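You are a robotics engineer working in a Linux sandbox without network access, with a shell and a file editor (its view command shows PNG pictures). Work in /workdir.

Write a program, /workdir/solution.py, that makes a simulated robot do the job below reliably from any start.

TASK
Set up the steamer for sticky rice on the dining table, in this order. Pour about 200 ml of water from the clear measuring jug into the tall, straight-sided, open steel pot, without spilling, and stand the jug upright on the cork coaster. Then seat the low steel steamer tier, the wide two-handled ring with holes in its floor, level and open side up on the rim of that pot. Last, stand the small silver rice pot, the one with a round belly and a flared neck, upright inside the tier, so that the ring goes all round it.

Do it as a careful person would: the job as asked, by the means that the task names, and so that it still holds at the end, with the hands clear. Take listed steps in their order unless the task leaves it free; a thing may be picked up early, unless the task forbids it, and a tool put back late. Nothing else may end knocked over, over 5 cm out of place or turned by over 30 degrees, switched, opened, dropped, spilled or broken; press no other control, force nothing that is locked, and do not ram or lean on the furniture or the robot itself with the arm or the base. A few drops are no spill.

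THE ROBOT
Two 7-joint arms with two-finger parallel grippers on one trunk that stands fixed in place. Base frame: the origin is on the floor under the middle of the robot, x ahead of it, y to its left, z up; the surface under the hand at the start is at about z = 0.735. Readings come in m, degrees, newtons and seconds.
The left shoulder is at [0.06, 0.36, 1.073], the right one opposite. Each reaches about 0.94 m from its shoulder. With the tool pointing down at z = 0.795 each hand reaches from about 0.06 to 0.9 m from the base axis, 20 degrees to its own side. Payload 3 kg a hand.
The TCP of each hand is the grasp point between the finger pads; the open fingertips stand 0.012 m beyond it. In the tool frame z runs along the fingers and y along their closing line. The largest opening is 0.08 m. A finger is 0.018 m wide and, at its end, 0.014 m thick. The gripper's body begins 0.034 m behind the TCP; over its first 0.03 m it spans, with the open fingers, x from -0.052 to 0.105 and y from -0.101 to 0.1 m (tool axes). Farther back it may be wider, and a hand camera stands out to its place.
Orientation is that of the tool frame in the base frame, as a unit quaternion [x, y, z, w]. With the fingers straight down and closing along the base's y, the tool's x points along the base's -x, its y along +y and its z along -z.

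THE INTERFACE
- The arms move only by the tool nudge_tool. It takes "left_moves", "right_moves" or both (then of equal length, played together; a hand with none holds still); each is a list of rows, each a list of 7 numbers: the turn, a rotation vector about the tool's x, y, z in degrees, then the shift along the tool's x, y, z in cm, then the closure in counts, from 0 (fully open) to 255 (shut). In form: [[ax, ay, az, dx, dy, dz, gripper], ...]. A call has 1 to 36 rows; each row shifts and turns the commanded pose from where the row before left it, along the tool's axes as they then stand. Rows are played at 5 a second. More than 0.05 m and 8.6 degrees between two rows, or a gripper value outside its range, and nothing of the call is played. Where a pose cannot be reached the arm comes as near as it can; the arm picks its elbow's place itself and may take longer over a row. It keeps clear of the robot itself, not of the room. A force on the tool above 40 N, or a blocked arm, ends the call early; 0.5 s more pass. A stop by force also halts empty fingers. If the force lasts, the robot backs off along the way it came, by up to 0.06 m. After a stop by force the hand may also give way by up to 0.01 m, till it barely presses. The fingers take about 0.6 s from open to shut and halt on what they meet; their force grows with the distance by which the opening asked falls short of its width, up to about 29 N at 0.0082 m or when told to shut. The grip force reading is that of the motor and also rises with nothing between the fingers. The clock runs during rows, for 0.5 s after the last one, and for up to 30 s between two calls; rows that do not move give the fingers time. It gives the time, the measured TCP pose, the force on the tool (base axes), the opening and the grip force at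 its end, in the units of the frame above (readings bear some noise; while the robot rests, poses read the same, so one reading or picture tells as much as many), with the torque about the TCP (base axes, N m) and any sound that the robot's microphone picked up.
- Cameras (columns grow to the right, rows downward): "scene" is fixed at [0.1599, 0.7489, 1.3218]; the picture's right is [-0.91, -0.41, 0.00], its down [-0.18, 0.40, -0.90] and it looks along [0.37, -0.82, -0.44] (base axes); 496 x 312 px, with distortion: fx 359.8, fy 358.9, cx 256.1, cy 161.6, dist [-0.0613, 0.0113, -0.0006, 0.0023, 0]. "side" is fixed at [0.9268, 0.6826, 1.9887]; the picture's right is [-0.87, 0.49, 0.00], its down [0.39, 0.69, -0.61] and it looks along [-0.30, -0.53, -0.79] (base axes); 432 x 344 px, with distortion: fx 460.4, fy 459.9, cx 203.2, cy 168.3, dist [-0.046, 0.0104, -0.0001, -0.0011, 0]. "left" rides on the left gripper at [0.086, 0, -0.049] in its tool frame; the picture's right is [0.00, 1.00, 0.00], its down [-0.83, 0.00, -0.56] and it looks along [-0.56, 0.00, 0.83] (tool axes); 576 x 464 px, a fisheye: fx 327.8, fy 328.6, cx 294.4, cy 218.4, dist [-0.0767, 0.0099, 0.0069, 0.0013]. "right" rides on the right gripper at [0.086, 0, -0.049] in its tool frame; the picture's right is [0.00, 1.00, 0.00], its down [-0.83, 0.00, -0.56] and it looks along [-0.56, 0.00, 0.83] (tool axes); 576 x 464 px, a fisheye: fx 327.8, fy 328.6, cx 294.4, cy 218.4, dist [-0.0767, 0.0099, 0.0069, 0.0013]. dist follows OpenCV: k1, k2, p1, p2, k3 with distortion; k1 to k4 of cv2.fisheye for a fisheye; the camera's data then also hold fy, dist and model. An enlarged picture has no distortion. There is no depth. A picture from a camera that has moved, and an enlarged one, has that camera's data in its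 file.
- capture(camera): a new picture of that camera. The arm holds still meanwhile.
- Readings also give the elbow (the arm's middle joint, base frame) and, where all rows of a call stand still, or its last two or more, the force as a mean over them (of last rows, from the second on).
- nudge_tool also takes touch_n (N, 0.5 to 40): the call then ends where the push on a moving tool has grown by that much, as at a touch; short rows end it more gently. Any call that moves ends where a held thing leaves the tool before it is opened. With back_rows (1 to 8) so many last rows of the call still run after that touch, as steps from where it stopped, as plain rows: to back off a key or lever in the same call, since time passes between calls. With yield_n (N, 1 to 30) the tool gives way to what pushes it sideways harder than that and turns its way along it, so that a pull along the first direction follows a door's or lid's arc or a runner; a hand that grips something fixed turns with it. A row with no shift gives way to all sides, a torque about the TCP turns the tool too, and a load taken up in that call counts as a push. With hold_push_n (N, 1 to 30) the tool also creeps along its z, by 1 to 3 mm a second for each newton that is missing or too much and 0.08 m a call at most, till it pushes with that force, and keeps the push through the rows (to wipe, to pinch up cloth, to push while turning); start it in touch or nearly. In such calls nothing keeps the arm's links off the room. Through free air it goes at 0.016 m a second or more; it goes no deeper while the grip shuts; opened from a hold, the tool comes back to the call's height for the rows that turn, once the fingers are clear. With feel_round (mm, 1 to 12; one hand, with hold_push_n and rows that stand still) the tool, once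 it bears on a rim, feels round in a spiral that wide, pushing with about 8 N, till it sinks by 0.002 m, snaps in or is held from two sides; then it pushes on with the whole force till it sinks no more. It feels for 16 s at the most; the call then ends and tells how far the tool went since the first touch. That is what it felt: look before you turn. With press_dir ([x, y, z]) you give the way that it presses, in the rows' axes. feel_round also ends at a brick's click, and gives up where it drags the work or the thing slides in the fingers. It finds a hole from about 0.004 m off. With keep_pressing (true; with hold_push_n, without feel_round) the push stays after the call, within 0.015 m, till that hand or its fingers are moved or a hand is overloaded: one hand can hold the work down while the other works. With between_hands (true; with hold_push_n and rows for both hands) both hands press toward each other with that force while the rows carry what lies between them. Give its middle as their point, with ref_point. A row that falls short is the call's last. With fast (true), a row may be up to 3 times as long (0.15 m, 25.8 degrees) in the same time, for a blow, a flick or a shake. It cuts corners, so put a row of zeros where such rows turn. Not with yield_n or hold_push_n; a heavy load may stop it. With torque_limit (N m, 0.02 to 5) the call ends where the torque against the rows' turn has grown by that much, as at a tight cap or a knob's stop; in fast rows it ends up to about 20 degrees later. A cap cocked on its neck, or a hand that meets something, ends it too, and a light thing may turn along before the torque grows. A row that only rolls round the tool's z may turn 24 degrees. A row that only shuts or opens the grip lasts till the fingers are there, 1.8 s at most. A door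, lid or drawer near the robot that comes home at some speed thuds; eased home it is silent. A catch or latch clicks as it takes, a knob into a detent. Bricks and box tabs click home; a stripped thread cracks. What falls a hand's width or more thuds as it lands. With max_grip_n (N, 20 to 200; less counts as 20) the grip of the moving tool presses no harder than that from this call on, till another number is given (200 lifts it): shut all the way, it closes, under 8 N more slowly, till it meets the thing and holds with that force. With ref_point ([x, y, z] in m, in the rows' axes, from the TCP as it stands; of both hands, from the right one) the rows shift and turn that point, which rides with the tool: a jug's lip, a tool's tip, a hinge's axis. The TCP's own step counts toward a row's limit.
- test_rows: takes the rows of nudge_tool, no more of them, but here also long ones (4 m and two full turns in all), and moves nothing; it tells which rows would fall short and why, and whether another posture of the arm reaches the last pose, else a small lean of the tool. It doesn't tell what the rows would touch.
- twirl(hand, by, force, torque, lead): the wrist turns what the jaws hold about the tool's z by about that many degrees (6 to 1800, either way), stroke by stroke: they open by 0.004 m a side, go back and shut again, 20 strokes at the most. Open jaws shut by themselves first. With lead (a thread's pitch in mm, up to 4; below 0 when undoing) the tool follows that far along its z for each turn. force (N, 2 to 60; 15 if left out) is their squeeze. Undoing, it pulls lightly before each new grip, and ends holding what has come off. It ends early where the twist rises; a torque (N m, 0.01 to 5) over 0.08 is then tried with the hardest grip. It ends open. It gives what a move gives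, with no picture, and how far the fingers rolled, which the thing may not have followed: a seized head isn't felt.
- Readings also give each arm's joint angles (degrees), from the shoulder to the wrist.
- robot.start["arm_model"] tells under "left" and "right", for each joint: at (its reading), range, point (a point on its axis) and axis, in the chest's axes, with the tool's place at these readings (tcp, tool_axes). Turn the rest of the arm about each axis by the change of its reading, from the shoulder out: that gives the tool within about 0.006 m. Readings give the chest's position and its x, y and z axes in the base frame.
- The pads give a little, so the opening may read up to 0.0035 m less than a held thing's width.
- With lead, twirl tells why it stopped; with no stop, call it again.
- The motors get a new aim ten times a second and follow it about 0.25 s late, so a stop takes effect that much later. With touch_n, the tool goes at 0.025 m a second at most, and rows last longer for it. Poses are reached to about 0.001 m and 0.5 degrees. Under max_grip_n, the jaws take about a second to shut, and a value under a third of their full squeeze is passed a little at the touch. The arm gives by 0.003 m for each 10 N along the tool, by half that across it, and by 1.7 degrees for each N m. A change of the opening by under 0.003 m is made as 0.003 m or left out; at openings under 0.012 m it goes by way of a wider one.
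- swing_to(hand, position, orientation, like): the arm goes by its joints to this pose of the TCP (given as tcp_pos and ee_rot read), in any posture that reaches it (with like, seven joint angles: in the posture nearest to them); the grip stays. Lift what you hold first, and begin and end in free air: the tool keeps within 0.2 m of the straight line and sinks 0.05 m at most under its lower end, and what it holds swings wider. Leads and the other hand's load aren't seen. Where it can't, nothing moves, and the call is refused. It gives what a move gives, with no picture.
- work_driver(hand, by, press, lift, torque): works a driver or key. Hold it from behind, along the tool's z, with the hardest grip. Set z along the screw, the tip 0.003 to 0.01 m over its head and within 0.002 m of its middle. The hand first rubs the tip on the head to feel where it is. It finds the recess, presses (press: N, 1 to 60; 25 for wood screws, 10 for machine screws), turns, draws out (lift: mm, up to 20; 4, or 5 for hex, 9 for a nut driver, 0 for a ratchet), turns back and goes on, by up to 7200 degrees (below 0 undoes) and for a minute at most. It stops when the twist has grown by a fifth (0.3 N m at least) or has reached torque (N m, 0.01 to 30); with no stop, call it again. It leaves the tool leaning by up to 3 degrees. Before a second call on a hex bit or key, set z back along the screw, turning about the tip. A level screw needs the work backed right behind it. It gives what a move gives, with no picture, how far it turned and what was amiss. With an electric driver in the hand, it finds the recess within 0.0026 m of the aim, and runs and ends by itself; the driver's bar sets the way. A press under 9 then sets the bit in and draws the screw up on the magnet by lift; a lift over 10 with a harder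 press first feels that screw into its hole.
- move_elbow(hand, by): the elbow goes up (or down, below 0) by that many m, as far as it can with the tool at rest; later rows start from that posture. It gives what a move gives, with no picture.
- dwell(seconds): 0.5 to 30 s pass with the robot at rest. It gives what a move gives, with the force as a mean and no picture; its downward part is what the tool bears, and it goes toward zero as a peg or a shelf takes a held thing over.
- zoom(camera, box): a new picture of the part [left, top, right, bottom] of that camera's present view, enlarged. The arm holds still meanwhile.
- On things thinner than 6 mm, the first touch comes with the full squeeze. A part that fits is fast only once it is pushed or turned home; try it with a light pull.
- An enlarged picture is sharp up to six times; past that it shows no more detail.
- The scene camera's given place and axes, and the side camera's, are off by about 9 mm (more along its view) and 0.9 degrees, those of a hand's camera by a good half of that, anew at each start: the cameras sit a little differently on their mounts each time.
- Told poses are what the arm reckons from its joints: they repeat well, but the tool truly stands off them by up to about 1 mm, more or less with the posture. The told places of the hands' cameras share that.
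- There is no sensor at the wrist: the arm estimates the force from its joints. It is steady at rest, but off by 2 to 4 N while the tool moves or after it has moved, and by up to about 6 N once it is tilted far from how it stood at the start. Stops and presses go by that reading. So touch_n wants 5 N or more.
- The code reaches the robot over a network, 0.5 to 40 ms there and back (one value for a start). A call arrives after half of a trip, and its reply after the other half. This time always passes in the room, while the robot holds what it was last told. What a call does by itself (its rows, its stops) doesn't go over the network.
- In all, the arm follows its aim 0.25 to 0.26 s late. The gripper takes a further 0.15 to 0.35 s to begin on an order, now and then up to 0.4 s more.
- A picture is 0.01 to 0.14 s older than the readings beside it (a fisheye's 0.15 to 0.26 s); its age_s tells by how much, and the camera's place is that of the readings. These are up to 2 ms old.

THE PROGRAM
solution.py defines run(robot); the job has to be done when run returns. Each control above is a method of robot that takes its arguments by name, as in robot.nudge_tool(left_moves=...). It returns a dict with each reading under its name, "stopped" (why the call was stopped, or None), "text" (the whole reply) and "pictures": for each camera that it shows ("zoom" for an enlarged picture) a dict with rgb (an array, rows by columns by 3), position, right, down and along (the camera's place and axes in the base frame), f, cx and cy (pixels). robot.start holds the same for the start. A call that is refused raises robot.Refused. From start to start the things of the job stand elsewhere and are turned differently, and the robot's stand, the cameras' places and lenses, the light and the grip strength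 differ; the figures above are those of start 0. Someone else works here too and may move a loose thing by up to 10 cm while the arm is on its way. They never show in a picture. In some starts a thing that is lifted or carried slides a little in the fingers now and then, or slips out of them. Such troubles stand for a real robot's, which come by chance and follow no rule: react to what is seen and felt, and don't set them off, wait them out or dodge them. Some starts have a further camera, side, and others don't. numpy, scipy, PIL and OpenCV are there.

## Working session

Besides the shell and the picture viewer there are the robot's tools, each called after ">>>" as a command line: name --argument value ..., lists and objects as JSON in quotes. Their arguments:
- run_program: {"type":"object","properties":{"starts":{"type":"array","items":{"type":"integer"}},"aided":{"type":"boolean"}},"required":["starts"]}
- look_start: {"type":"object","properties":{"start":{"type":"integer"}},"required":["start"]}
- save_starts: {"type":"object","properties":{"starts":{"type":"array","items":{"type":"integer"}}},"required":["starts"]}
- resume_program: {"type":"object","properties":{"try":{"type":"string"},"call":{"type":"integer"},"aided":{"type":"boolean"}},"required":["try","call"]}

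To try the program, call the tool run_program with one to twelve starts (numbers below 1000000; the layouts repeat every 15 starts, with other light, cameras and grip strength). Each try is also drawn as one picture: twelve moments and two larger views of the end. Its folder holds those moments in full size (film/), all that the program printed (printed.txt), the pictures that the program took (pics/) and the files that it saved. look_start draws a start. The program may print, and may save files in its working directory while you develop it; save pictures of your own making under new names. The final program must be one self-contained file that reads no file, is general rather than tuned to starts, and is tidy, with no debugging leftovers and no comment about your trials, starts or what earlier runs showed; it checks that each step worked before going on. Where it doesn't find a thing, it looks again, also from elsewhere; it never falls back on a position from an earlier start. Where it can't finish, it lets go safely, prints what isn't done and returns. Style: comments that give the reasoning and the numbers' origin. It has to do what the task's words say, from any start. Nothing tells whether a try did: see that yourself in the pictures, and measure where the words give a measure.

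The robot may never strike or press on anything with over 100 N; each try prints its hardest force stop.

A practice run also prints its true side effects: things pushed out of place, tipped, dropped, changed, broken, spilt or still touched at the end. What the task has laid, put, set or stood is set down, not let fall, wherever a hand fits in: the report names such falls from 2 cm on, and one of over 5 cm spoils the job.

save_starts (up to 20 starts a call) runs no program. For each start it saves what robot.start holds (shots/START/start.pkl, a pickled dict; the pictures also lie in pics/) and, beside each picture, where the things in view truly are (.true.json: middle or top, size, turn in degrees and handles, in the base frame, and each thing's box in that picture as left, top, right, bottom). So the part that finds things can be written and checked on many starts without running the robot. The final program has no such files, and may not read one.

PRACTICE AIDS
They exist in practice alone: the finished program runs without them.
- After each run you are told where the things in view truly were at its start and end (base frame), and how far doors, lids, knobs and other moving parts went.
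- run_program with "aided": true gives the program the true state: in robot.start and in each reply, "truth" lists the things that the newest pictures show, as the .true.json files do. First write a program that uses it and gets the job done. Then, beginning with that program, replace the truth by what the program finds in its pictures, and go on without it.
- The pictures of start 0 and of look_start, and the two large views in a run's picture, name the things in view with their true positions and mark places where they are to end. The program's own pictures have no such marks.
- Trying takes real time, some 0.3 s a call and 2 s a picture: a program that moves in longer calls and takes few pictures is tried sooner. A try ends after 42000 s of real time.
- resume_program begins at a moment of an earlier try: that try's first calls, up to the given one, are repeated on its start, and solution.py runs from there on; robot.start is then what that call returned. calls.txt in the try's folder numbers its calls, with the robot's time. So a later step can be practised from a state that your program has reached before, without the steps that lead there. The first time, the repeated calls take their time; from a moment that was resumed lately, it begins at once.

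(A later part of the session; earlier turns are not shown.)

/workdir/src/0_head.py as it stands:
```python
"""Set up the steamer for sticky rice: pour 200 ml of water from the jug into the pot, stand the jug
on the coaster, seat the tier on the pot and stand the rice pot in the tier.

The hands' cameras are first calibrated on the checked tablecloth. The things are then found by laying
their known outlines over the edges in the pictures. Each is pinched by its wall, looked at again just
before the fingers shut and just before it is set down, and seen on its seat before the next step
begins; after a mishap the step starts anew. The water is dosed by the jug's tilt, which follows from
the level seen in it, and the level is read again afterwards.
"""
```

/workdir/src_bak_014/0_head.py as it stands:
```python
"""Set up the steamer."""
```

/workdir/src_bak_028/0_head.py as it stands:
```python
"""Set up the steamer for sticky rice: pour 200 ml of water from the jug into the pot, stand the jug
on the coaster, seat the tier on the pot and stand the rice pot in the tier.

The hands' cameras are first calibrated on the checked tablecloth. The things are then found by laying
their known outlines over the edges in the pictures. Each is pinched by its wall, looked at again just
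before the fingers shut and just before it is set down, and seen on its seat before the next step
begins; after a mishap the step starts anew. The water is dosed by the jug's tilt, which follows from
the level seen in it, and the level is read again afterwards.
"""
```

>>> run_program --starts '[92,86,90,88,82,81,95,98,99,85,87,91]' --aided true

```text
start 92: the program ran to its end; ended at 331 s after 202 calls; force stops 0; side effects: none; picture: runs/030_start92/film.png
truly, at the start (base frame, m): measuring jug middle [0.5, 0.09, 0.79], turned 90.0 degrees; steamer pot middle [0.717, 0.199, 0.83], turned -95.0 degrees; cork coaster middle [0.46, 0.19, 0.738], turned 90.0 degrees; steamer tier middle [0.427, -0.199, 0.774], turned 73.0 degrees; sticky rice pot middle [0.489, 0.333, 0.806], turned 177.0 degrees; plastic box lid middle [0.725, -0.575, 0.988], turned 130.0 degrees; autumn mug middle [0.688, -0.439, 0.788], turned -130.0 degrees
truly, at the end (base frame, m): measuring jug middle [0.46, 0.169, 0.796], turned -89.0 degrees; steamer pot middle [0.718, 0.199, 0.83], turned -95.0 degrees; cork coaster middle [0.46, 0.19, 0.738], turned 90.0 degrees; steamer tier middle [0.713, 0.203, 0.964], turned 136.0 degrees; sticky rice pot middle [0.713, 0.204, 1.001], turned -162.0 degrees
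Starting the step anew: the left arm did not get there (stopped in row 5 (left hand): the held thing left the tool; the commanded pose is now the measured one).
The steamer is set up, with about 0 of the jug's 303 ml in the pot.
Not done: that is not the 200 ml asked for.

start 86: the program ran to its end; ended at 517 s after 322 calls; force stops 0; side effects: none; picture: runs/030_start86/film.png
truly, at the start (base frame, m): measuring jug middle [0.55, 0.04, 0.79], turned 90.0 degrees; steamer pot middle [0.79, 0.13, 0.83], turned 90.0 degrees; cork coaster middle [0.51, 0.14, 0.738], turned 90.0 degrees; steamer tier middle [0.527, -0.206, 0.774], turned 162.0 degrees; sticky rice pot middle [0.684, 0.385, 0.806], turned 167.0 degrees
truly, at the end (base frame, m): measuring jug middle [0.523, 0.157, 0.796], turned 56.0 degrees; steamer pot middle [0.79, 0.13, 0.83], turned 90.0 degrees; cork coaster middle [0.51, 0.14, 0.738], turned 90.0 degrees; steamer tier middle [0.789, 0.131, 0.964], turned -110.0 degrees; sticky rice pot middle [0.867, 0.355, 0.806], turned 157.0 degrees
Starting the step anew: the left arm did not get there (stopped in row 10 (left hand): the held thing left the tool; the commanded pose is now the measured one).
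Starting the step anew: the rice pot is not where it was.
Starting the step anew: the rice pot is not to be seen standing upright.
Starting the step anew: the rice pot is not to be seen standing upright.
Starting the step anew: the rice pot is not to be seen standing upright.
Starting the step anew: the rice pot is not to be seen standing upright.
Starting the step anew: the rice pot is not to be seen standing upright.
Starting the step anew: the rice pot is not to be seen standing upright.
Stopped: the rice pot is not to be seen standing upright. Not done: stand the rice pot in the tier.

start 90: the program ran to its end; ended at 317 s after 180 calls; force stops 0; side effects: none; picture: runs/030_start90/film.png
truly, at the start (base frame, m): measuring jug middle [0.5, 0.04, 0.79], turned 90.0 degrees; steamer pot middle [0.74, 0.13, 0.83], turned 90.0 degrees; cork coaster middle [0.46, 0.14, 0.738], turned 90.0 degrees; steamer tier middle [0.522, -0.221, 0.774], turned -22.0 degrees; sticky rice pot middle [0.521, 0.311, 0.806], turned -76.0 degrees
truly, at the end (base frame, m): measuring jug middle [0.474, 0.152, 0.796], turned 39.0 degrees; steamer pot middle [0.74, 0.13, 0.83], turned 90.0 degrees; cork coaster middle [0.46, 0.14, 0.738], turned 90.0 degrees; steamer tier middle [0.739, 0.132, 0.964], turned -31.0 degrees; sticky rice pot middle [0.738, 0.131, 1.001], turned 167.0 degrees
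The steamer is set up, with about 0 of the jug's 243 ml in the pot.
Not done: that is not the 200 ml asked for.

start 88: the program ran to its end; ended at 510 s after 310 calls; force stops 0; side effects: none; picture: runs/030_start88/film.png
truly, at the start (base frame, m): measuring jug middle [0.46, 0.005, 0.79], turned 10.0 degrees; steamer pot middle [0.69, 0.13, 0.83], turned 90.0 degrees; cork coaster middle [0.41, 0.14, 0.738], turned 90.0 degrees; steamer tier middle [0.553, -0.23, 0.774], turned 90.0 degrees; sticky rice pot middle [0.481, 0.33, 0.806], turned 80.0 degrees
truly, at the end (base frame, m): measuring jug middle [0.421, 0.159, 0.796], turned 60.0 degrees; steamer pot middle [0.69, 0.13, 0.83], turned 90.0 degrees; cork coaster middle [0.41, 0.14, 0.738], turned 90.0 degrees; steamer tier middle [0.689, 0.131, 0.964], turned 78.0 degrees; sticky rice pot middle [0.733, 0.336, 0.806], turned 31.0 degrees
Starting the step anew: the left arm did not get there (stopped in row 5 (left hand): the held thing left the tool; the commanded pose is now the measured one).
Starting the step anew: the rice pot is not to be seen standing upright.
Starting the step anew: the rice pot is not to be seen standing upright.
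Starting the step anew: the rice pot is not to be seen standing upright.
Starting the step anew: the rice pot is not to be seen standing upright.
Starting the step anew: the rice pot is not to be seen standing upright.
Starting the step anew: the rice pot is not to be seen standing upright.
Starting the step anew: the rice pot is not to be seen standing upright.
Stopped: the rice pot is not to be seen standing upright. Not done: stand the rice pot in the tier.

start 82: the program ran to its end; ended at 312 s after 185 calls; force stops 0; side effects: none; picture: runs/030_start82/film.png
truly, at the start (base frame, m): measuring jug middle [0.55, -0.01, 0.79], turned 90.0 degrees; steamer pot middle [0.79, 0.08, 0.83], turned 90.0 degrees; cork coaster middle [0.51, 0.09, 0.738], turned 90.0 degrees; steamer tier middle [0.454, -0.379, 0.774], turned 86.0 degrees; sticky rice pot middle [0.541, 0.228, 0.806], turned -14.0 degrees
truly, at the end (base frame, m): measuring jug middle [0.532, 0.084, 0.796], turned 22.0 degrees; steamer pot middle [0.79, 0.08, 0.83], turned 90.0 degrees; cork coaster middle [0.51, 0.09, 0.738], turned 90.0 degrees; steamer tier middle [0.788, 0.081, 0.964], turned 152.0 degrees; sticky rice pot middle [0.789, 0.082, 1.001], turned -44.0 degrees
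The steamer is set up, with about 0 of the jug's 237 ml in the pot.
Not done: that is not the 200 ml asked for.

start 81: the program ran to its end; ended at 315 s after 182 calls; force stops 0; side effects: none; picture: runs/030_start81/film.png
truly, at the start (base frame, m): measuring jug middle [0.449, -0.047, 0.79], turned 143.0 degrees; steamer pot middle [0.74, 0.08, 0.83], turned 90.0 degrees; cork coaster middle [0.46, 0.09, 0.738], turned 90.0 degrees; steamer tier middle [0.441, -0.335, 0.774], turned -107.0 degrees; sticky rice pot middle [0.599, 0.339, 0.806], turned 68.0 degrees
truly, at the end (base frame, m): measuring jug middle [0.439, 0.099, 0.796], turned 160.0 degrees; steamer pot middle [0.74, 0.08, 0.83], turned 90.0 degrees; cork coaster middle [0.46, 0.09, 0.738], turned 90.0 degrees; steamer tier middle [0.738, 0.08, 0.964], turned -65.0 degrees; sticky rice pot middle [0.737, 0.08, 1.001], turned 47.0 degrees
The steamer is set up, with about 0 of the jug's 286 ml in the pot.
Not done: that is not the 200 ml asked for.

start 95: the program ran to its end; ended at 275 s after 169 calls; force stops 0; side effects: none; picture: runs/030_start95/film.png
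truly, at the start (base frame, m): measuring jug middle [0.418, -0.07, 0.79], turned -134.0 degrees; steamer pot middle [0.74, 0.08, 0.83], turned 90.0 degrees; cork coaster middle [0.46, 0.09, 0.738], turned 90.0 degrees; steamer tier middle [0.431, -0.404, 0.774], turned 99.0 degrees; sticky rice pot middle [0.509, 0.247, 0.806], turned 108.0 degrees
truly, at the end (base frame, m): measuring jug middle [0.44, 0.083, 0.796], turned -157.0 degrees; steamer pot middle [0.74, 0.08, 0.83], turned 90.0 degrees; cork coaster middle [0.46, 0.09, 0.738], turned 90.0 degrees; steamer tier middle [0.741, 0.079, 0.964], turned -163.0 degrees; sticky rice pot middle [0.742, 0.08, 1.001], turned 112.0 degrees
Starting the step anew: the rice pot has been moved.
The steamer is set up, with about 0 of the jug's 297 ml in the pot.
Not done: that is not the 200 ml asked for.

start 98: the program ran to its end; ended at 257 s after 157 calls; force stops 0; side effects: none; picture: runs/030_start98/film.png
truly, at the start (base frame, m): measuring jug middle [0.5, 0.04, 0.79], turned 90.0 degrees; steamer pot middle [0.74, 0.13, 0.83], turned 90.0 degrees; cork coaster middle [0.483, 0.173, 0.738], turned 180.0 degrees; steamer tier middle [0.56, -0.22, 0.774], turned 90.0 degrees; sticky rice pot middle [0.521, 0.319, 0.806], turned -71.0 degrees; plastic box lid middle [0.725, -0.625, 0.988], turned 130.0 degrees
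truly, at the end (base frame, m): measuring jug middle [0.506, 0.173, 0.796], turned 0.0 degrees; steamer pot middle [0.74, 0.13, 0.83], turned 90.0 degrees; cork coaster middle [0.483, 0.173, 0.738], turned 180.0 degrees; steamer tier middle [0.741, 0.13, 0.964], turned 78.0 degrees; sticky rice pot middle [0.74, 0.131, 1.001], turned -67.0 degrees
The steamer is set up, with about 0 of the jug's 247 ml in the pot.
Not done: that is not the 200 ml asked for.

start 99: the program ran to its end; ended at 259 s after 160 calls; force stops 0; side effects: none; picture: runs/030_start99/film.png
truly, at the start (base frame, m): measuring jug middle [0.55, 0.04, 0.79], turned 90.0 degrees; steamer pot middle [0.79, 0.13, 0.83], turned 90.0 degrees; cork coaster middle [0.51, 0.14, 0.738], turned 90.0 degrees; steamer tier middle [0.605, -0.203, 0.774], turned -164.0 degrees; sticky rice pot middle [0.53, 0.275, 0.806], turned 94.0 degrees
truly, at the end (base frame, m): measuring jug middle [0.528, 0.142, 0.796], turned 5.0 degrees; steamer pot middle [0.79, 0.13, 0.83], turned 90.0 degrees; cork coaster middle [0.51, 0.14, 0.738], turned 90.0 degrees; steamer tier middle [0.79, 0.129, 0.964], turned -169.0 degrees; sticky rice pot middle [0.791, 0.129, 1.001], turned 91.0 degrees
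The steamer is set up, with about 0 of the jug's 286 ml in the pot.
Not done: that is not the 200 ml asked for.

start 85: the program ran to its end; ended at 255 s after 154 calls; force stops 0; side effects: none; picture: runs/030_start85/film.png
truly, at the start (base frame, m): measuring jug middle [0.521, 0.075, 0.79], turned -68.0 degrees; steamer pot middle [0.74, 0.13, 0.83], turned 90.0 degrees; cork coaster middle [0.392, -0.012, 0.738], turned -98.0 degrees; steamer tier middle [0.426, -0.234, 0.774], turned -3.0 degrees; sticky rice pot middle [0.535, 0.291, 0.806], turned 7.0 degrees; plastic box lid middle [0.725, -0.625, 0.988], turned 130.0 degrees
truly, at the end (base frame, m): measuring jug middle [0.404, -0.025, 0.796], turned -36.0 degrees; steamer pot middle [0.74, 0.13, 0.83], turned 90.0 degrees; cork coaster middle [0.392, -0.012, 0.738], turned -98.0 degrees; steamer tier middle [0.736, 0.134, 0.964], turned 35.0 degrees; sticky rice pot middle [0.737, 0.135, 1.001], turned 15.0 degrees
The steamer is set up, with about 0 of the jug's 261 ml in the pot.
Not done: that is not the 200 ml asked for.

start 87: the program ran to its end; ended at 257 s after 160 calls; force stops 0; side effects: none; picture: runs/030_start87/film.png
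truly, at the start (base frame, m): measuring jug middle [0.399, -0.018, 0.79], turned 84.0 degrees; steamer pot middle [0.74, 0.13, 0.83], turned 90.0 degrees; cork coaster middle [0.46, 0.14, 0.738], turned 90.0 degrees; steamer tier middle [0.434, -0.343, 0.774], turned -177.0 degrees; sticky rice pot middle [0.54, 0.26, 0.806], turned 90.0 degrees
truly, at the end (base frame, m): measuring jug middle [0.448, 0.127, 0.796], turned -128.0 degrees; steamer pot middle [0.74, 0.13, 0.83], turned 90.0 degrees; cork coaster middle [0.46, 0.14, 0.738], turned 90.0 degrees; steamer tier middle [0.74, 0.133, 0.964], turned -110.0 degrees; sticky rice pot middle [0.741, 0.133, 1.001], turned 91.0 degrees
The steamer is set up, with about 0 of the jug's 278 ml in the pot.
Not done: that is not the 200 ml asked for.

start 91: the program ran to its end; ended at 248 s after 154 calls; force stops 0; side effects: none; picture: runs/030_start91/film.png
truly, at the start (base frame, m): measuring jug middle [0.527, 0.082, 0.79], turned 95.0 degrees; steamer pot middle [0.74, 0.13, 0.83], turned 90.0 degrees; cork coaster middle [0.395, 0.114, 0.738], turned -3.0 degrees; steamer tier middle [0.516, -0.241, 0.774], turned 8.0 degrees; sticky rice pot middle [0.504, 0.284, 0.806], turned -112.0 degrees
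truly, at the end (base frame, m): measuring jug middle [0.406, 0.131, 0.796], turned 64.0 degrees; steamer pot middle [0.74, 0.13, 0.83], turned 90.0 degrees; cork coaster middle [0.395, 0.114, 0.738], turned -3.0 degrees; steamer tier middle [0.739, 0.13, 0.964], turned 32.0 degrees; sticky rice pot middle [0.74, 0.132, 1.001], turned -114.0 degrees
The steamer is set up, with about 0 of the jug's 236 ml in the pot.
Not done: that is not the 200 ml asked for.
```

```bash
cd /workdir && ls && cat build.sh && wc -l src/*.py && ls runs 2>/dev/null | tail -30
```

```text
build.sh
dev.py
ex1.py
ex10.py
ex11.py
ex12.py
ex2.py
ex3.py
ex4.py
ex5.py
ex6.py
ex7.py
ex8.py
ex9.py
geo.py
hook.py
hook2.py
lib0.py
mont.py
mounts.pkl
pics
proj0.py
rp.py
runs
shots
show.py
solution.py
solution_v1.py
src
src_bak_014
src_bak_022
src_bak_026
src_bak_028
start0
t1.py
t10.py
t11.py
t12.py
t13.py
t14.py
t15.py
t16.py
t17.py
t18.py
t19.py
t2.py
t20.py
t21.py
t22.py
t23.py
t24.py
t25.py
t3.py
t4.py
t5.py
t6.py
t7.py
t8.py
t9.py
tab.py
v
#!/bin/bash
# build.sh [mode guard_seconds]
cd /workdir
cat src/0_head.py src/[a-e]_*.py > solution.py
if [ -n "$1" ]; then printf '\nMODE="%s"; GUARD=%s\n' $1 $2 >> solution.py; cat hook.py >> solution.py; fi
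python -c "import solution"; wc -l solution.py
    9 src/0_head.py
  163 src/a_base.py
  133 src/b_arm.py
  154 src/c_see.py
  159 src/c_shape.py
   42 src/c_water.py
  108 src/d_plan.py
  418 src/e_job.py
 1186 total
028_start104
028_start105
028_start106
028_start107
028_start108
028_start109
029_start107
029_start80
029_start82
029_start83
029_start84
029_start86
029_start88
029_start90
029_start91
029_start92
029_start93
029_start94
030_start81
030_start82
030_start85
030_start86
030_start87
030_start88
030_start90
030_start91
030_start92
030_start95
030_start98
030_start99
```

```bash
cd /workdir && cat src/e_job.py
```

```text
# ----------------------------------------------------------------------------------------------
# The job. One hand works while the other watches from the side, so every look is a stereo pair.
# ----------------------------------------------------------------------------------------------
SURE = 0.29                                     # the agreement that proves a thing; chance gives about 0.1
LIKELY = 0.18                                   # and that bears out a half hidden one where it is expected
SEATED = {JUG: 0.010, TIER: 0.007, RICE: 0.03}  # how far off its seat's middle a thing may end
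TRIES = 8                                       # at a step, before it is given up


def parked(hand):
    return tool_pose([0.42, 0.45 * SIDE[hand], 1.2])


class Job:
    def __init__(self, robot):
        self.robot = robot
        self.arms = {hand: Arm(robot, hand) for hand in HANDS}
        self.mounts = {hand: Pose((0, 0, 0)) for hand in HANDS}
        self.corners = None                     # of the cloth's checks
        self.things = {}                        # the pose in which each thing last stood
        self.lost = []                          # things that were not where they were expected
        self.blocked = []                       # pinches on the way down to which the hand met something
        self.arm = self.watcher = self.watcher_view = None
        self.held = self.in_hand = None         # what the working hand holds, and its pose in the tool frame
        self.first_ml = None                    # what the jug held at first
        self.poured_ml = 0.0

    # -- Looking ---------------------------------------------------------------------------------
    def picture(self, arm):
        arm.rest(0.5)                           # a picture is up to 0.26 s older than its camera's place
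        return View(self.robot.capture(camera=arm.hand)["pictures"][arm.hand], self.mounts[arm.hand])

    def close_up(self, arm, view, point, radius):
        """An enlarged picture of what lies about the point, by a camera that still has this view."""
        rows, columns = view.rgb.shape[:2]
        half = view.focal[0] * radius / np.linalg.norm(point - view.camera.p)
        u, v = np.clip(view.project(point)[0], 0, [columns, rows])
        box = np.clip([u - half, v - half, u + half, v + half], 0, [columns, rows] * 2)
        reply = self.robot.zoom(camera=arm.hand, box=[int(edge) for edge in box])
        return View(reply["pictures"]["zoom"], view.mount)

    def look(self, point):
        """The working hand's picture, and the watching hand's of what lies about the point."""
        views = [self.picture(self.arm), self.close_up(self.watcher, self.watcher_view, point, 0.19)]
        views[1].blank_out(self.arm.pose().apply(HAND_POINTS))
        return views

    def survey(self):
        """Look over the table from both hands, calibrate their cameras and find all five things."""
        shots = [(hand, self.robot.start["pictures"][hand]) for hand in HANDS]
        for hand, arm in self.arms.items():
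            arm.grip = AJAR
            arm.move(parked(hand))
        for shift in (0.0, -0.08, 0.08):        # if something isn't found, look again from elsewhere
            for hand, arm in self.arms.items():
                side = SIDE[hand]
                # Widely different turns tell the camera's shift from its tilt.
                for pose in (tool_pose([0.62 + shift, 0.15 * side, 1.17], -90.0 * side),
                             tool_pose([0.58 + shift, 0.12 * side, 1.17], 40.0 * side),
                             camera_pose([0.5 + shift / 2, 0.17 * side, 1.22], 0.0, 0.0),
                             camera_pose([0.42 + shift, 0.45 * side, 1.27], -70.0 * side, 50.0)):
                    arm.move(pose)
                    arm.rest(0.5)
                    shots.append((hand, self.robot.capture(camera=hand)["pictures"][hand]))
                arm.move(parked(hand))
            self.mounts = calibrate([(hand, View(picture)) for hand, picture in shots])
            views = [View(picture, self.mounts[hand]) for hand, picture in shots]
            self.corners = np.vstack([view.cloth_corners() for view in views])
            self.things, missing = {}, []
            for kind in (POT, TIER, RICE, COASTER, JUG):        # the plainest first
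                pose, sure = search(kind, views, self.things)
                if sure > SURE:
                    self.things[kind] = fit_handles(kind, pose, views)
                else:
                    missing.append(kind.name)
            if not missing:
                return
        raise Failure(f"the {' and the '.join(missing)} could not be found")

    def locate(self, kind, views):
        """Bring a standing thing's place up to date; returns how far it lay from where it was
        thought to be, or None if these views don't show it."""
        old = self.things[kind]
        pose, sure = fit_standing(kind, old, views)
        if sure < SURE:                         # it is half hidden, or it has been moved
            pose, elsewhere = search(kind, views, self.things, old.p, old.p[2] - kind.height)
            if elsewhere < max(SURE, sure + 0.05):
                return 0.0 if sure > LIKELY else None
        self.things[kind] = upright(pose.p, old.yaw())
        return apart(pose, old)

    def has_moved(self, kind, views, covered=False):
        """Whether someone has moved the thing since it was last seen. One that the hand or its load
        covers may not show at all, and has moved only if it shows elsewhere."""
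        distance = self.locate(kind, views)
        if distance is None and not covered:
            self.lost.append(kind)
            raise Failure(f"the {kind.name} is not where it was")
        return distance is not None and distance > 0.01

    def view_from_above(self, point, yaw):
        """Put the working hand's camera 0.28 m over the point, looking down as steeply as it can."""
        for pitch in (10.0, 25.0, 40.0, 50.0):
            eye = point + 0.28 * (UP - np.tan(np.radians(pitch)) * heading(yaw))
            pose = camera_pose(eye, yaw, pitch)
            if self.arm.spare_reach(pose) > 0.03:
                break
        self.travel(pose)

    def find(self, kind):
        """Look closely at a thing and at its handles; if it isn't there, search for it from elsewhere,
        on its seat as well as on the table."""
        for offset in (0.0, 50.0, -50.0):
            last = self.things[kind].p
            self.view_from_above(last, azimuth(last - SHOULDER[self.arm.hand]) + offset)
            views = self.look(last)
            if self.locate(kind, views) is None or agreement(kind, self.things[kind], views) < SURE:
                places = [search(kind, views, self.things)]
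                if kind in GOES_ON:
                    on_seat = seat(kind, self.things).p
                    places.append(search(kind, views, self.things, on_seat, on_seat[2] - kind.height))
                pose, sure = max(places, key=lambda place: place[1])
                if sure < SURE:
                    continue
                self.things[kind] = pose
            if kind.handles:
                pose = self.things[kind]
                near = self.close_up(self.arm, views[0], pose.p - 0.02 * UP, kind.radius + 0.06)
                self.things[kind] = fit_handles(kind, pose, [near, views[1]])
            return views
        raise Failure(f"the {kind.name} is not to be seen standing upright")

    def load(self):
        """The pose of the held thing."""
        return self.arm.pose() @ self.in_hand

    def check_load(self, views):
        """See how the held thing hangs in the fingers now."""
        if not self.gripping():
            raise Failure(f"the {self.held.name} is no longer in the fingers")
        tool = self.arm.pose()
        pose, sure = fit_held(self.held, self.load(), tool, views)
        if sure > LIKELY:
            self.in_hand = tool.inverse() @ pose

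    # -- Handling --------------------------------------------------------------------------------
    def gripping(self):
        """Whether a wall, 2 to 5 mm thick, keeps the shut fingers apart."""
        return self.arm.grip == SHUT and 0.0008 < self.arm.read("opening") < 0.012

    def travel(self, goal):
        """Take the empty hand to the goal by way of a height that clears all the things."""
        here = self.arm.pose()
        clear = max(pose.p[2] for pose in self.things.values()) + 0.07
        self.arm.move(here.at_height(max(here.p[2], clear)), goal.at_height(max(goal.p[2], clear)), goal)

    def choose_hands(self, kind):
        """Give the thing to the hand that manages both ends best. Only the left reaches far enough to pour."""
        def merit(arm):
            value, tool = plan_pinches(arm, kind, self.things)[0]
            in_hand = tool.inverse() @ self.things[kind]
            value = min(value, plan_seat(arm, kind, in_hand, self.things, 0.0)[0])
            return value - 0.2 * np.linalg.norm(self.things[kind].p - SHOULDER[arm.hand])
        self.arm = self.arms["left"] if kind is JUG else max(self.arms.values(), key=merit)
        self.watcher = next(arm for arm in self.arms.values() if arm is not self.arm)
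        self.watcher_view = None

    def watch(self, *kinds):
        """Post the free hand 0.38 m to the side of these things, out of the working arm's way. It aims
        at the carrying height, so that its own fingers hide nothing."""
        places = np.array([self.things[kind].p for kind in kinds])
        middle = (places.min(0) + places.max(0)) / 2
        side = SIDE[self.watcher.hand]
        ahead = 0.42 if len(kinds) > 1 else max(0.42, middle[0] - 0.2)      # from back here the pot hides least
        eye = np.array([ahead, side * (max(side * places[:, 1]) + 0.38), 1.25])
        if self.watcher_view is None or np.linalg.norm(eye - self.watcher_view.camera.p) > 0.12:
            sight = np.append(middle[:2], 1.0) - eye
            pitch = np.degrees(np.arctan2(np.hypot(*sight[:2]), -sight[2]))
            self.watcher.move(camera_pose(eye, azimuth(sight), pitch))
            self.watcher_view = self.picture(self.watcher)
            align(self.watcher_view, self.corners)

    def take(self, kind):
        """Pinch the thing and lift it to the carrying height."""
        self.find(kind)
        lift = (carry_height(kind, self.things) - self.things[kind].p[2]) * UP
        for value, tool in plan_pinches(self.arm, kind, self.things):
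            if value <= 0 or any(np.linalg.norm(tool.p - place) < 0.01 for place in self.blocked):
                continue
            aside = sidestep(kind, self.things[kind], tool, self.things)
            if aside is not None and self.arm.can_follow(tool.moved(0.12 * UP), tool, tool.moved(aside + lift)):
                break
        else:
            raise Failure(f"there is no room or reach to take the {kind.name}")
        grasp = self.things[kind].inverse() @ tool
        # Someone may move it meanwhile: look with the fingertips just over the rim, and again astride it.
        over = (kind.wall[1] + 0.03) * UP
        self.travel(tool.moved(over))
        for astride in (False, True):
            if astride:
                tool = self.things[kind] @ grasp
                try:
                    self.arm.move(tool.moved(over - 0.005 * UP), tool, speed=0.025, touch_n=12)
                except Failure:
                    self.blocked.append(tool.p)
                    raise
            if self.has_moved(kind, self.look(self.things[kind].p - 0.04 * UP), covered=astride):
                raise Failure(f"the {kind.name} has been moved")
        self.arm.set_grip(SHUT)
        if not self.gripping():
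            raise Failure(f"the fingers missed the wall of the {kind.name}")
        # The shutting pads square the wall, so the middle comes to lie on their closing line.
        self.held, self.in_hand = kind, grasp.inverse()
        tool = self.arm.pose()
        self.arm.move(tool.moved(HOVER), tool.moved(aside + HOVER), tool.moved(aside + 2 * HOVER), speed=0.03)
        self.arm.move(tool.moved(aside + lift), speed=0.08)
        self.check_load(self.look(self.load().p - 0.04 * UP))
        if self.in_hand.inverse().p[2] > -0.003:                # under 15 mm of wall are left between the pads
            raise Failure(f"the {kind.name} has slid to the fingertips")

    def carry(self, goal):
        """Take the held thing, level and at the carrying height, to where it can come down to the goal."""
        def tool(pose):
            return pose.at_height(carry_height(self.held, self.things)) @ self.in_hand.inverse()
        aside = sidestep(self.held, goal, goal @ self.in_hand.inverse(), self.things)
        if aside is None:
            raise Failure(f"there is no room to put the {self.held.name} down")
        goal = goal.moved(aside)
        start = upright(self.load().p, self.load().yaw())
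        by = self.arm.coordinates(tool(goal))[6] - self.arm.coordinates(tool(start))[6]
        path = [upright(start.p + share * (goal.p - start.p), start.yaw() + share * by)
                for share in np.linspace(0, 1, 9)]
        self.arm.move(*map(tool, path), speed=0.1, turn_speed=30.0)

    def hold_at(self, pose):
        """Bring the held thing down to the pose's height, and then across to it."""
        tool = pose @ self.in_hand.inverse()
        down = Pose([*self.arm.pose().p[:2], tool.p[2]], tool.R)
        self.arm.move(down, tool, speed=0.06, turn_speed=10.0)

    def set_down(self, pose):
        """Lower the held thing from just over this pose till it stands, let go and lift the hand."""
        tool = pose @ self.in_hand.inverse()
        for _ in range(3):                      # the force reading is rough: a touch far too high is tried again
            self.arm.go(tool.moved(-0.005 * UP), speed=0.012, touch_n=8)
            if self.arm.pose().p[2] < tool.p[2] + 0.005:
                break
        self.things[self.held] = upright(self.load().p, self.load().yaw()).at_height(pose.p[2])
        self.release()

    def release(self):
        self.arm.set_grip(AJAR)
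        self.held = None
        self.arm.move(self.arm.pose().moved(0.06 * UP), speed=0.06)

    def put(self):
        """Stand the held thing on its seat, looking at both on the way down."""
        kind, under = self.held, GOES_ON[self.held]
        for _ in range(TRIES):
            if kind is RICE and self.tier_has_shifted():
                raise Failure("the tier has shifted on the pot")
            value, goal = plan_seat(self.arm, kind, self.in_hand, self.things, self.load().yaw())
            if value < 0:
                raise Failure(f"there is no room or reach to put the {kind.name} on the {under.name}")
            self.carry(goal)
            self.watch(under)
            for gap in (None, 0.02):
                if gap:
                    self.hold_at(seat(kind, self.things, goal.yaw()).moved(gap * UP))
                views = self.look((self.load().p + self.things[under].p) / 2 - 0.05 * UP)
                self.check_load(views)
                if kind is not JUG:             # a steel load blocks the hand's own view
                    views = views[1:]
                if self.has_moved(under, views, covered=under is COASTER and gap is not None):
                    break
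            else:
                goal = seat(kind, self.things, goal.yaw())
                self.hold_at(goal.moved(HOVER))
                self.set_down(goal)
                return
        raise Failure(f"the {under.name} keeps moving")

    def recover(self):
        """After a mishap: stand what is still held back where it came from, and clear the hand."""
        if self.held and self.gripping():
            home = self.things[self.held]
            self.watch(self.held, GOES_ON[self.held], POT)
            self.carry(home)
            self.hold_at(home.moved(HOVER))
            self.set_down(home)
        else:
            self.release()
        self.travel(parked(self.arm.hand))

    def give_up(self):
        """Let go safely: where the thing came from or, failing that, on whatever lies under it."""
        with contextlib.suppress(Failure, self.robot.Refused):
            self.recover()
        with contextlib.suppress(Failure, self.robot.Refused):
            if self.held:
                way_down = self.load().p[2] - self.held.height - TABLE_Z + 0.005
                self.arm.go(self.arm.pose().moved(-way_down * UP), speed=0.025, touch_n=8)
                self.release()

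    # -- Pouring ---------------------------------------------------------------------------------
    def measure(self):
        """Millilitres in the held jug."""
        self.arm.rest(2.0)                      # till the sloshing has died down
        views = self.look(self.load().p - 0.05 * UP)
        self.check_load(views)
        return water_in(self.load(), views)[0]

    def tip(self, ml_now, ml_left):
        """Tip the jug over the pot till it keeps ml_left, and bring it back upright."""
        # Water heaps about 3 mm over a lip before it runs. The jug tips further than the tool by
        # its wall's flare, which with 4 ml more makes up for that.
        brim, last = tilt_keeping(ml_now), tilt_keeping(ml_left - 4.0)
        ready, close = brim - 23.0, brim - 13.0                 # a degree is about 1 mm of room to slosh
        start = self.arm.pose()

        def pose(tilt):
            return pouring_pose(self.in_hand, self.things[POT], yaw, tilt)
        for _ in range(TRIES):
            along = azimuth(self.things[POT].p - SHOULDER[self.arm.hand])
            for yaw in (along, along - 20.0, along - 40.0):     # turned inward, it needs less reach
                path = [pose(ready).moved(0.035 * UP), *map(pose, np.linspace(close, last, 5))]
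                if min(map(self.arm.spare_reach, path)) > 0.025 and self.arm.can_follow(*path):
                    break
            else:
                raise Failure("the pot is out of reach for pouring")
            self.arm.move(path[0], speed=0.08, turn_speed=25.0)
            self.arm.move(pose(ready).moved(0.01 * UP), pose(close), speed=0.05, turn_speed=10.0)
            if not self.has_moved(POT, self.look(self.things[POT].p)):
                break
            self.arm.move(path[0], speed=0.05, turn_speed=15.0)
        else:
            raise Failure("the pot keeps moving")
        # Briskly, at 15 degrees a second: a thin, slow stream clings to the jug and runs down it.
        stopped = self.arm.go(*map(pose, np.linspace(close, last, 15)[1:]), turn_speed=15.0)
        if not stopped:
            self.arm.rest(1.0)
        self.arm.move(*map(pose, np.linspace(last if not stopped else close, close, 8)), turn_speed=40.0)
        self.arm.rest(2.0)                      # the last drops fall into the pot
        self.arm.move(path[0], speed=0.05, turn_speed=15.0)
        self.arm.move(start, speed=0.08, turn_speed=25.0)

    def pour(self):
        """Pour, read the level again, and top up (twice at most) if too little has gone in."""
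        for tips in range(4):
            ml = self.measure()
            if self.first_ml is None:
                self.first_ml = ml
            self.poured_ml = self.first_ml - ml
            if self.poured_ml > WANTED_ML - MARGIN_ML or ml < MARGIN_ML or tips == 3:
                return
            self.tip(ml, self.first_ml - WANTED_ML)

    # -- The three steps -------------------------------------------------------------------------
    def is_seated(self, kind):
        """See from above whether the thing stands in the middle of its seat."""
        views = self.find(kind)
        if kind is not TIER:                    # which hides the pot's rim; that was seen just before
            self.locate(GOES_ON[kind], views)
        error = self.things[kind].p - seat(kind, self.things).p
        return np.hypot(*error[:2]) < SEATED[kind] and abs(error[2]) < 0.003

    def tier_has_shifted(self):
        """Whether the seated tier was since seen off the pot's middle, beyond the 4 mm that a look may err."""
        return apart(self.things[TIER], self.things[POT]) > SEATED[TIER] + 0.004

    def bring(self, kind):
        """Bring a thing to its seat (the jug by way of the pot), starting anew after a mishap."""
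        why = None
        for _ in range(TRIES):
            try:
                if why:
                    print(f"Starting the step anew: {why}.")
                    self.recover()
                if kind is RICE and self.tier_has_shifted() and apart(self.things[RICE], self.things[TIER]) > 0.1:
                    self.bring(TIER)            # it can be seated again as long as it is empty
                self.choose_hands(kind)
                self.watch(kind, GOES_ON[kind], POT)
                while self.lost:
                    self.find(self.lost.pop())
                self.take(kind)
                if kind is JUG:
                    self.pour()
                self.put()
                if self.is_seated(kind):
                    return
                raise Failure(f"the {kind.name} stands off the middle of the {GOES_ON[kind].name}")
            except (Failure, self.robot.Refused) as trouble:
                why = trouble
        raise Failure(why)


def run(robot):
    job = Job(robot)
    steps = {JUG: "pour the water and stand the jug on the coaster",
             TIER: "seat the tier on the pot",
             RICE: "stand the rice pot in the tier"}
    try:
        job.survey()
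        for kind in list(steps):
            job.bring(kind)
            del steps[kind]
    except (Failure, robot.Refused) as why:
        if job.arm:
            job.give_up()
        print(f"Stopped: {why}. Not done: {'; '.join(steps.values())}.")
        return
    job.arm.go(parked(job.arm.hand))
    print(f"The steamer is set up, with about {job.poured_ml:.0f} of the jug's {job.first_ml:.0f} ml in the pot.")
    if abs(job.poured_ml - WANTED_ML) > MARGIN_ML:
        print(f"Not done: that is not the {WANTED_ML:.0f} ml asked for.")
    if job.tier_has_shifted():
        print("Not done: the tier no longer sits in the middle of the pot.")
```

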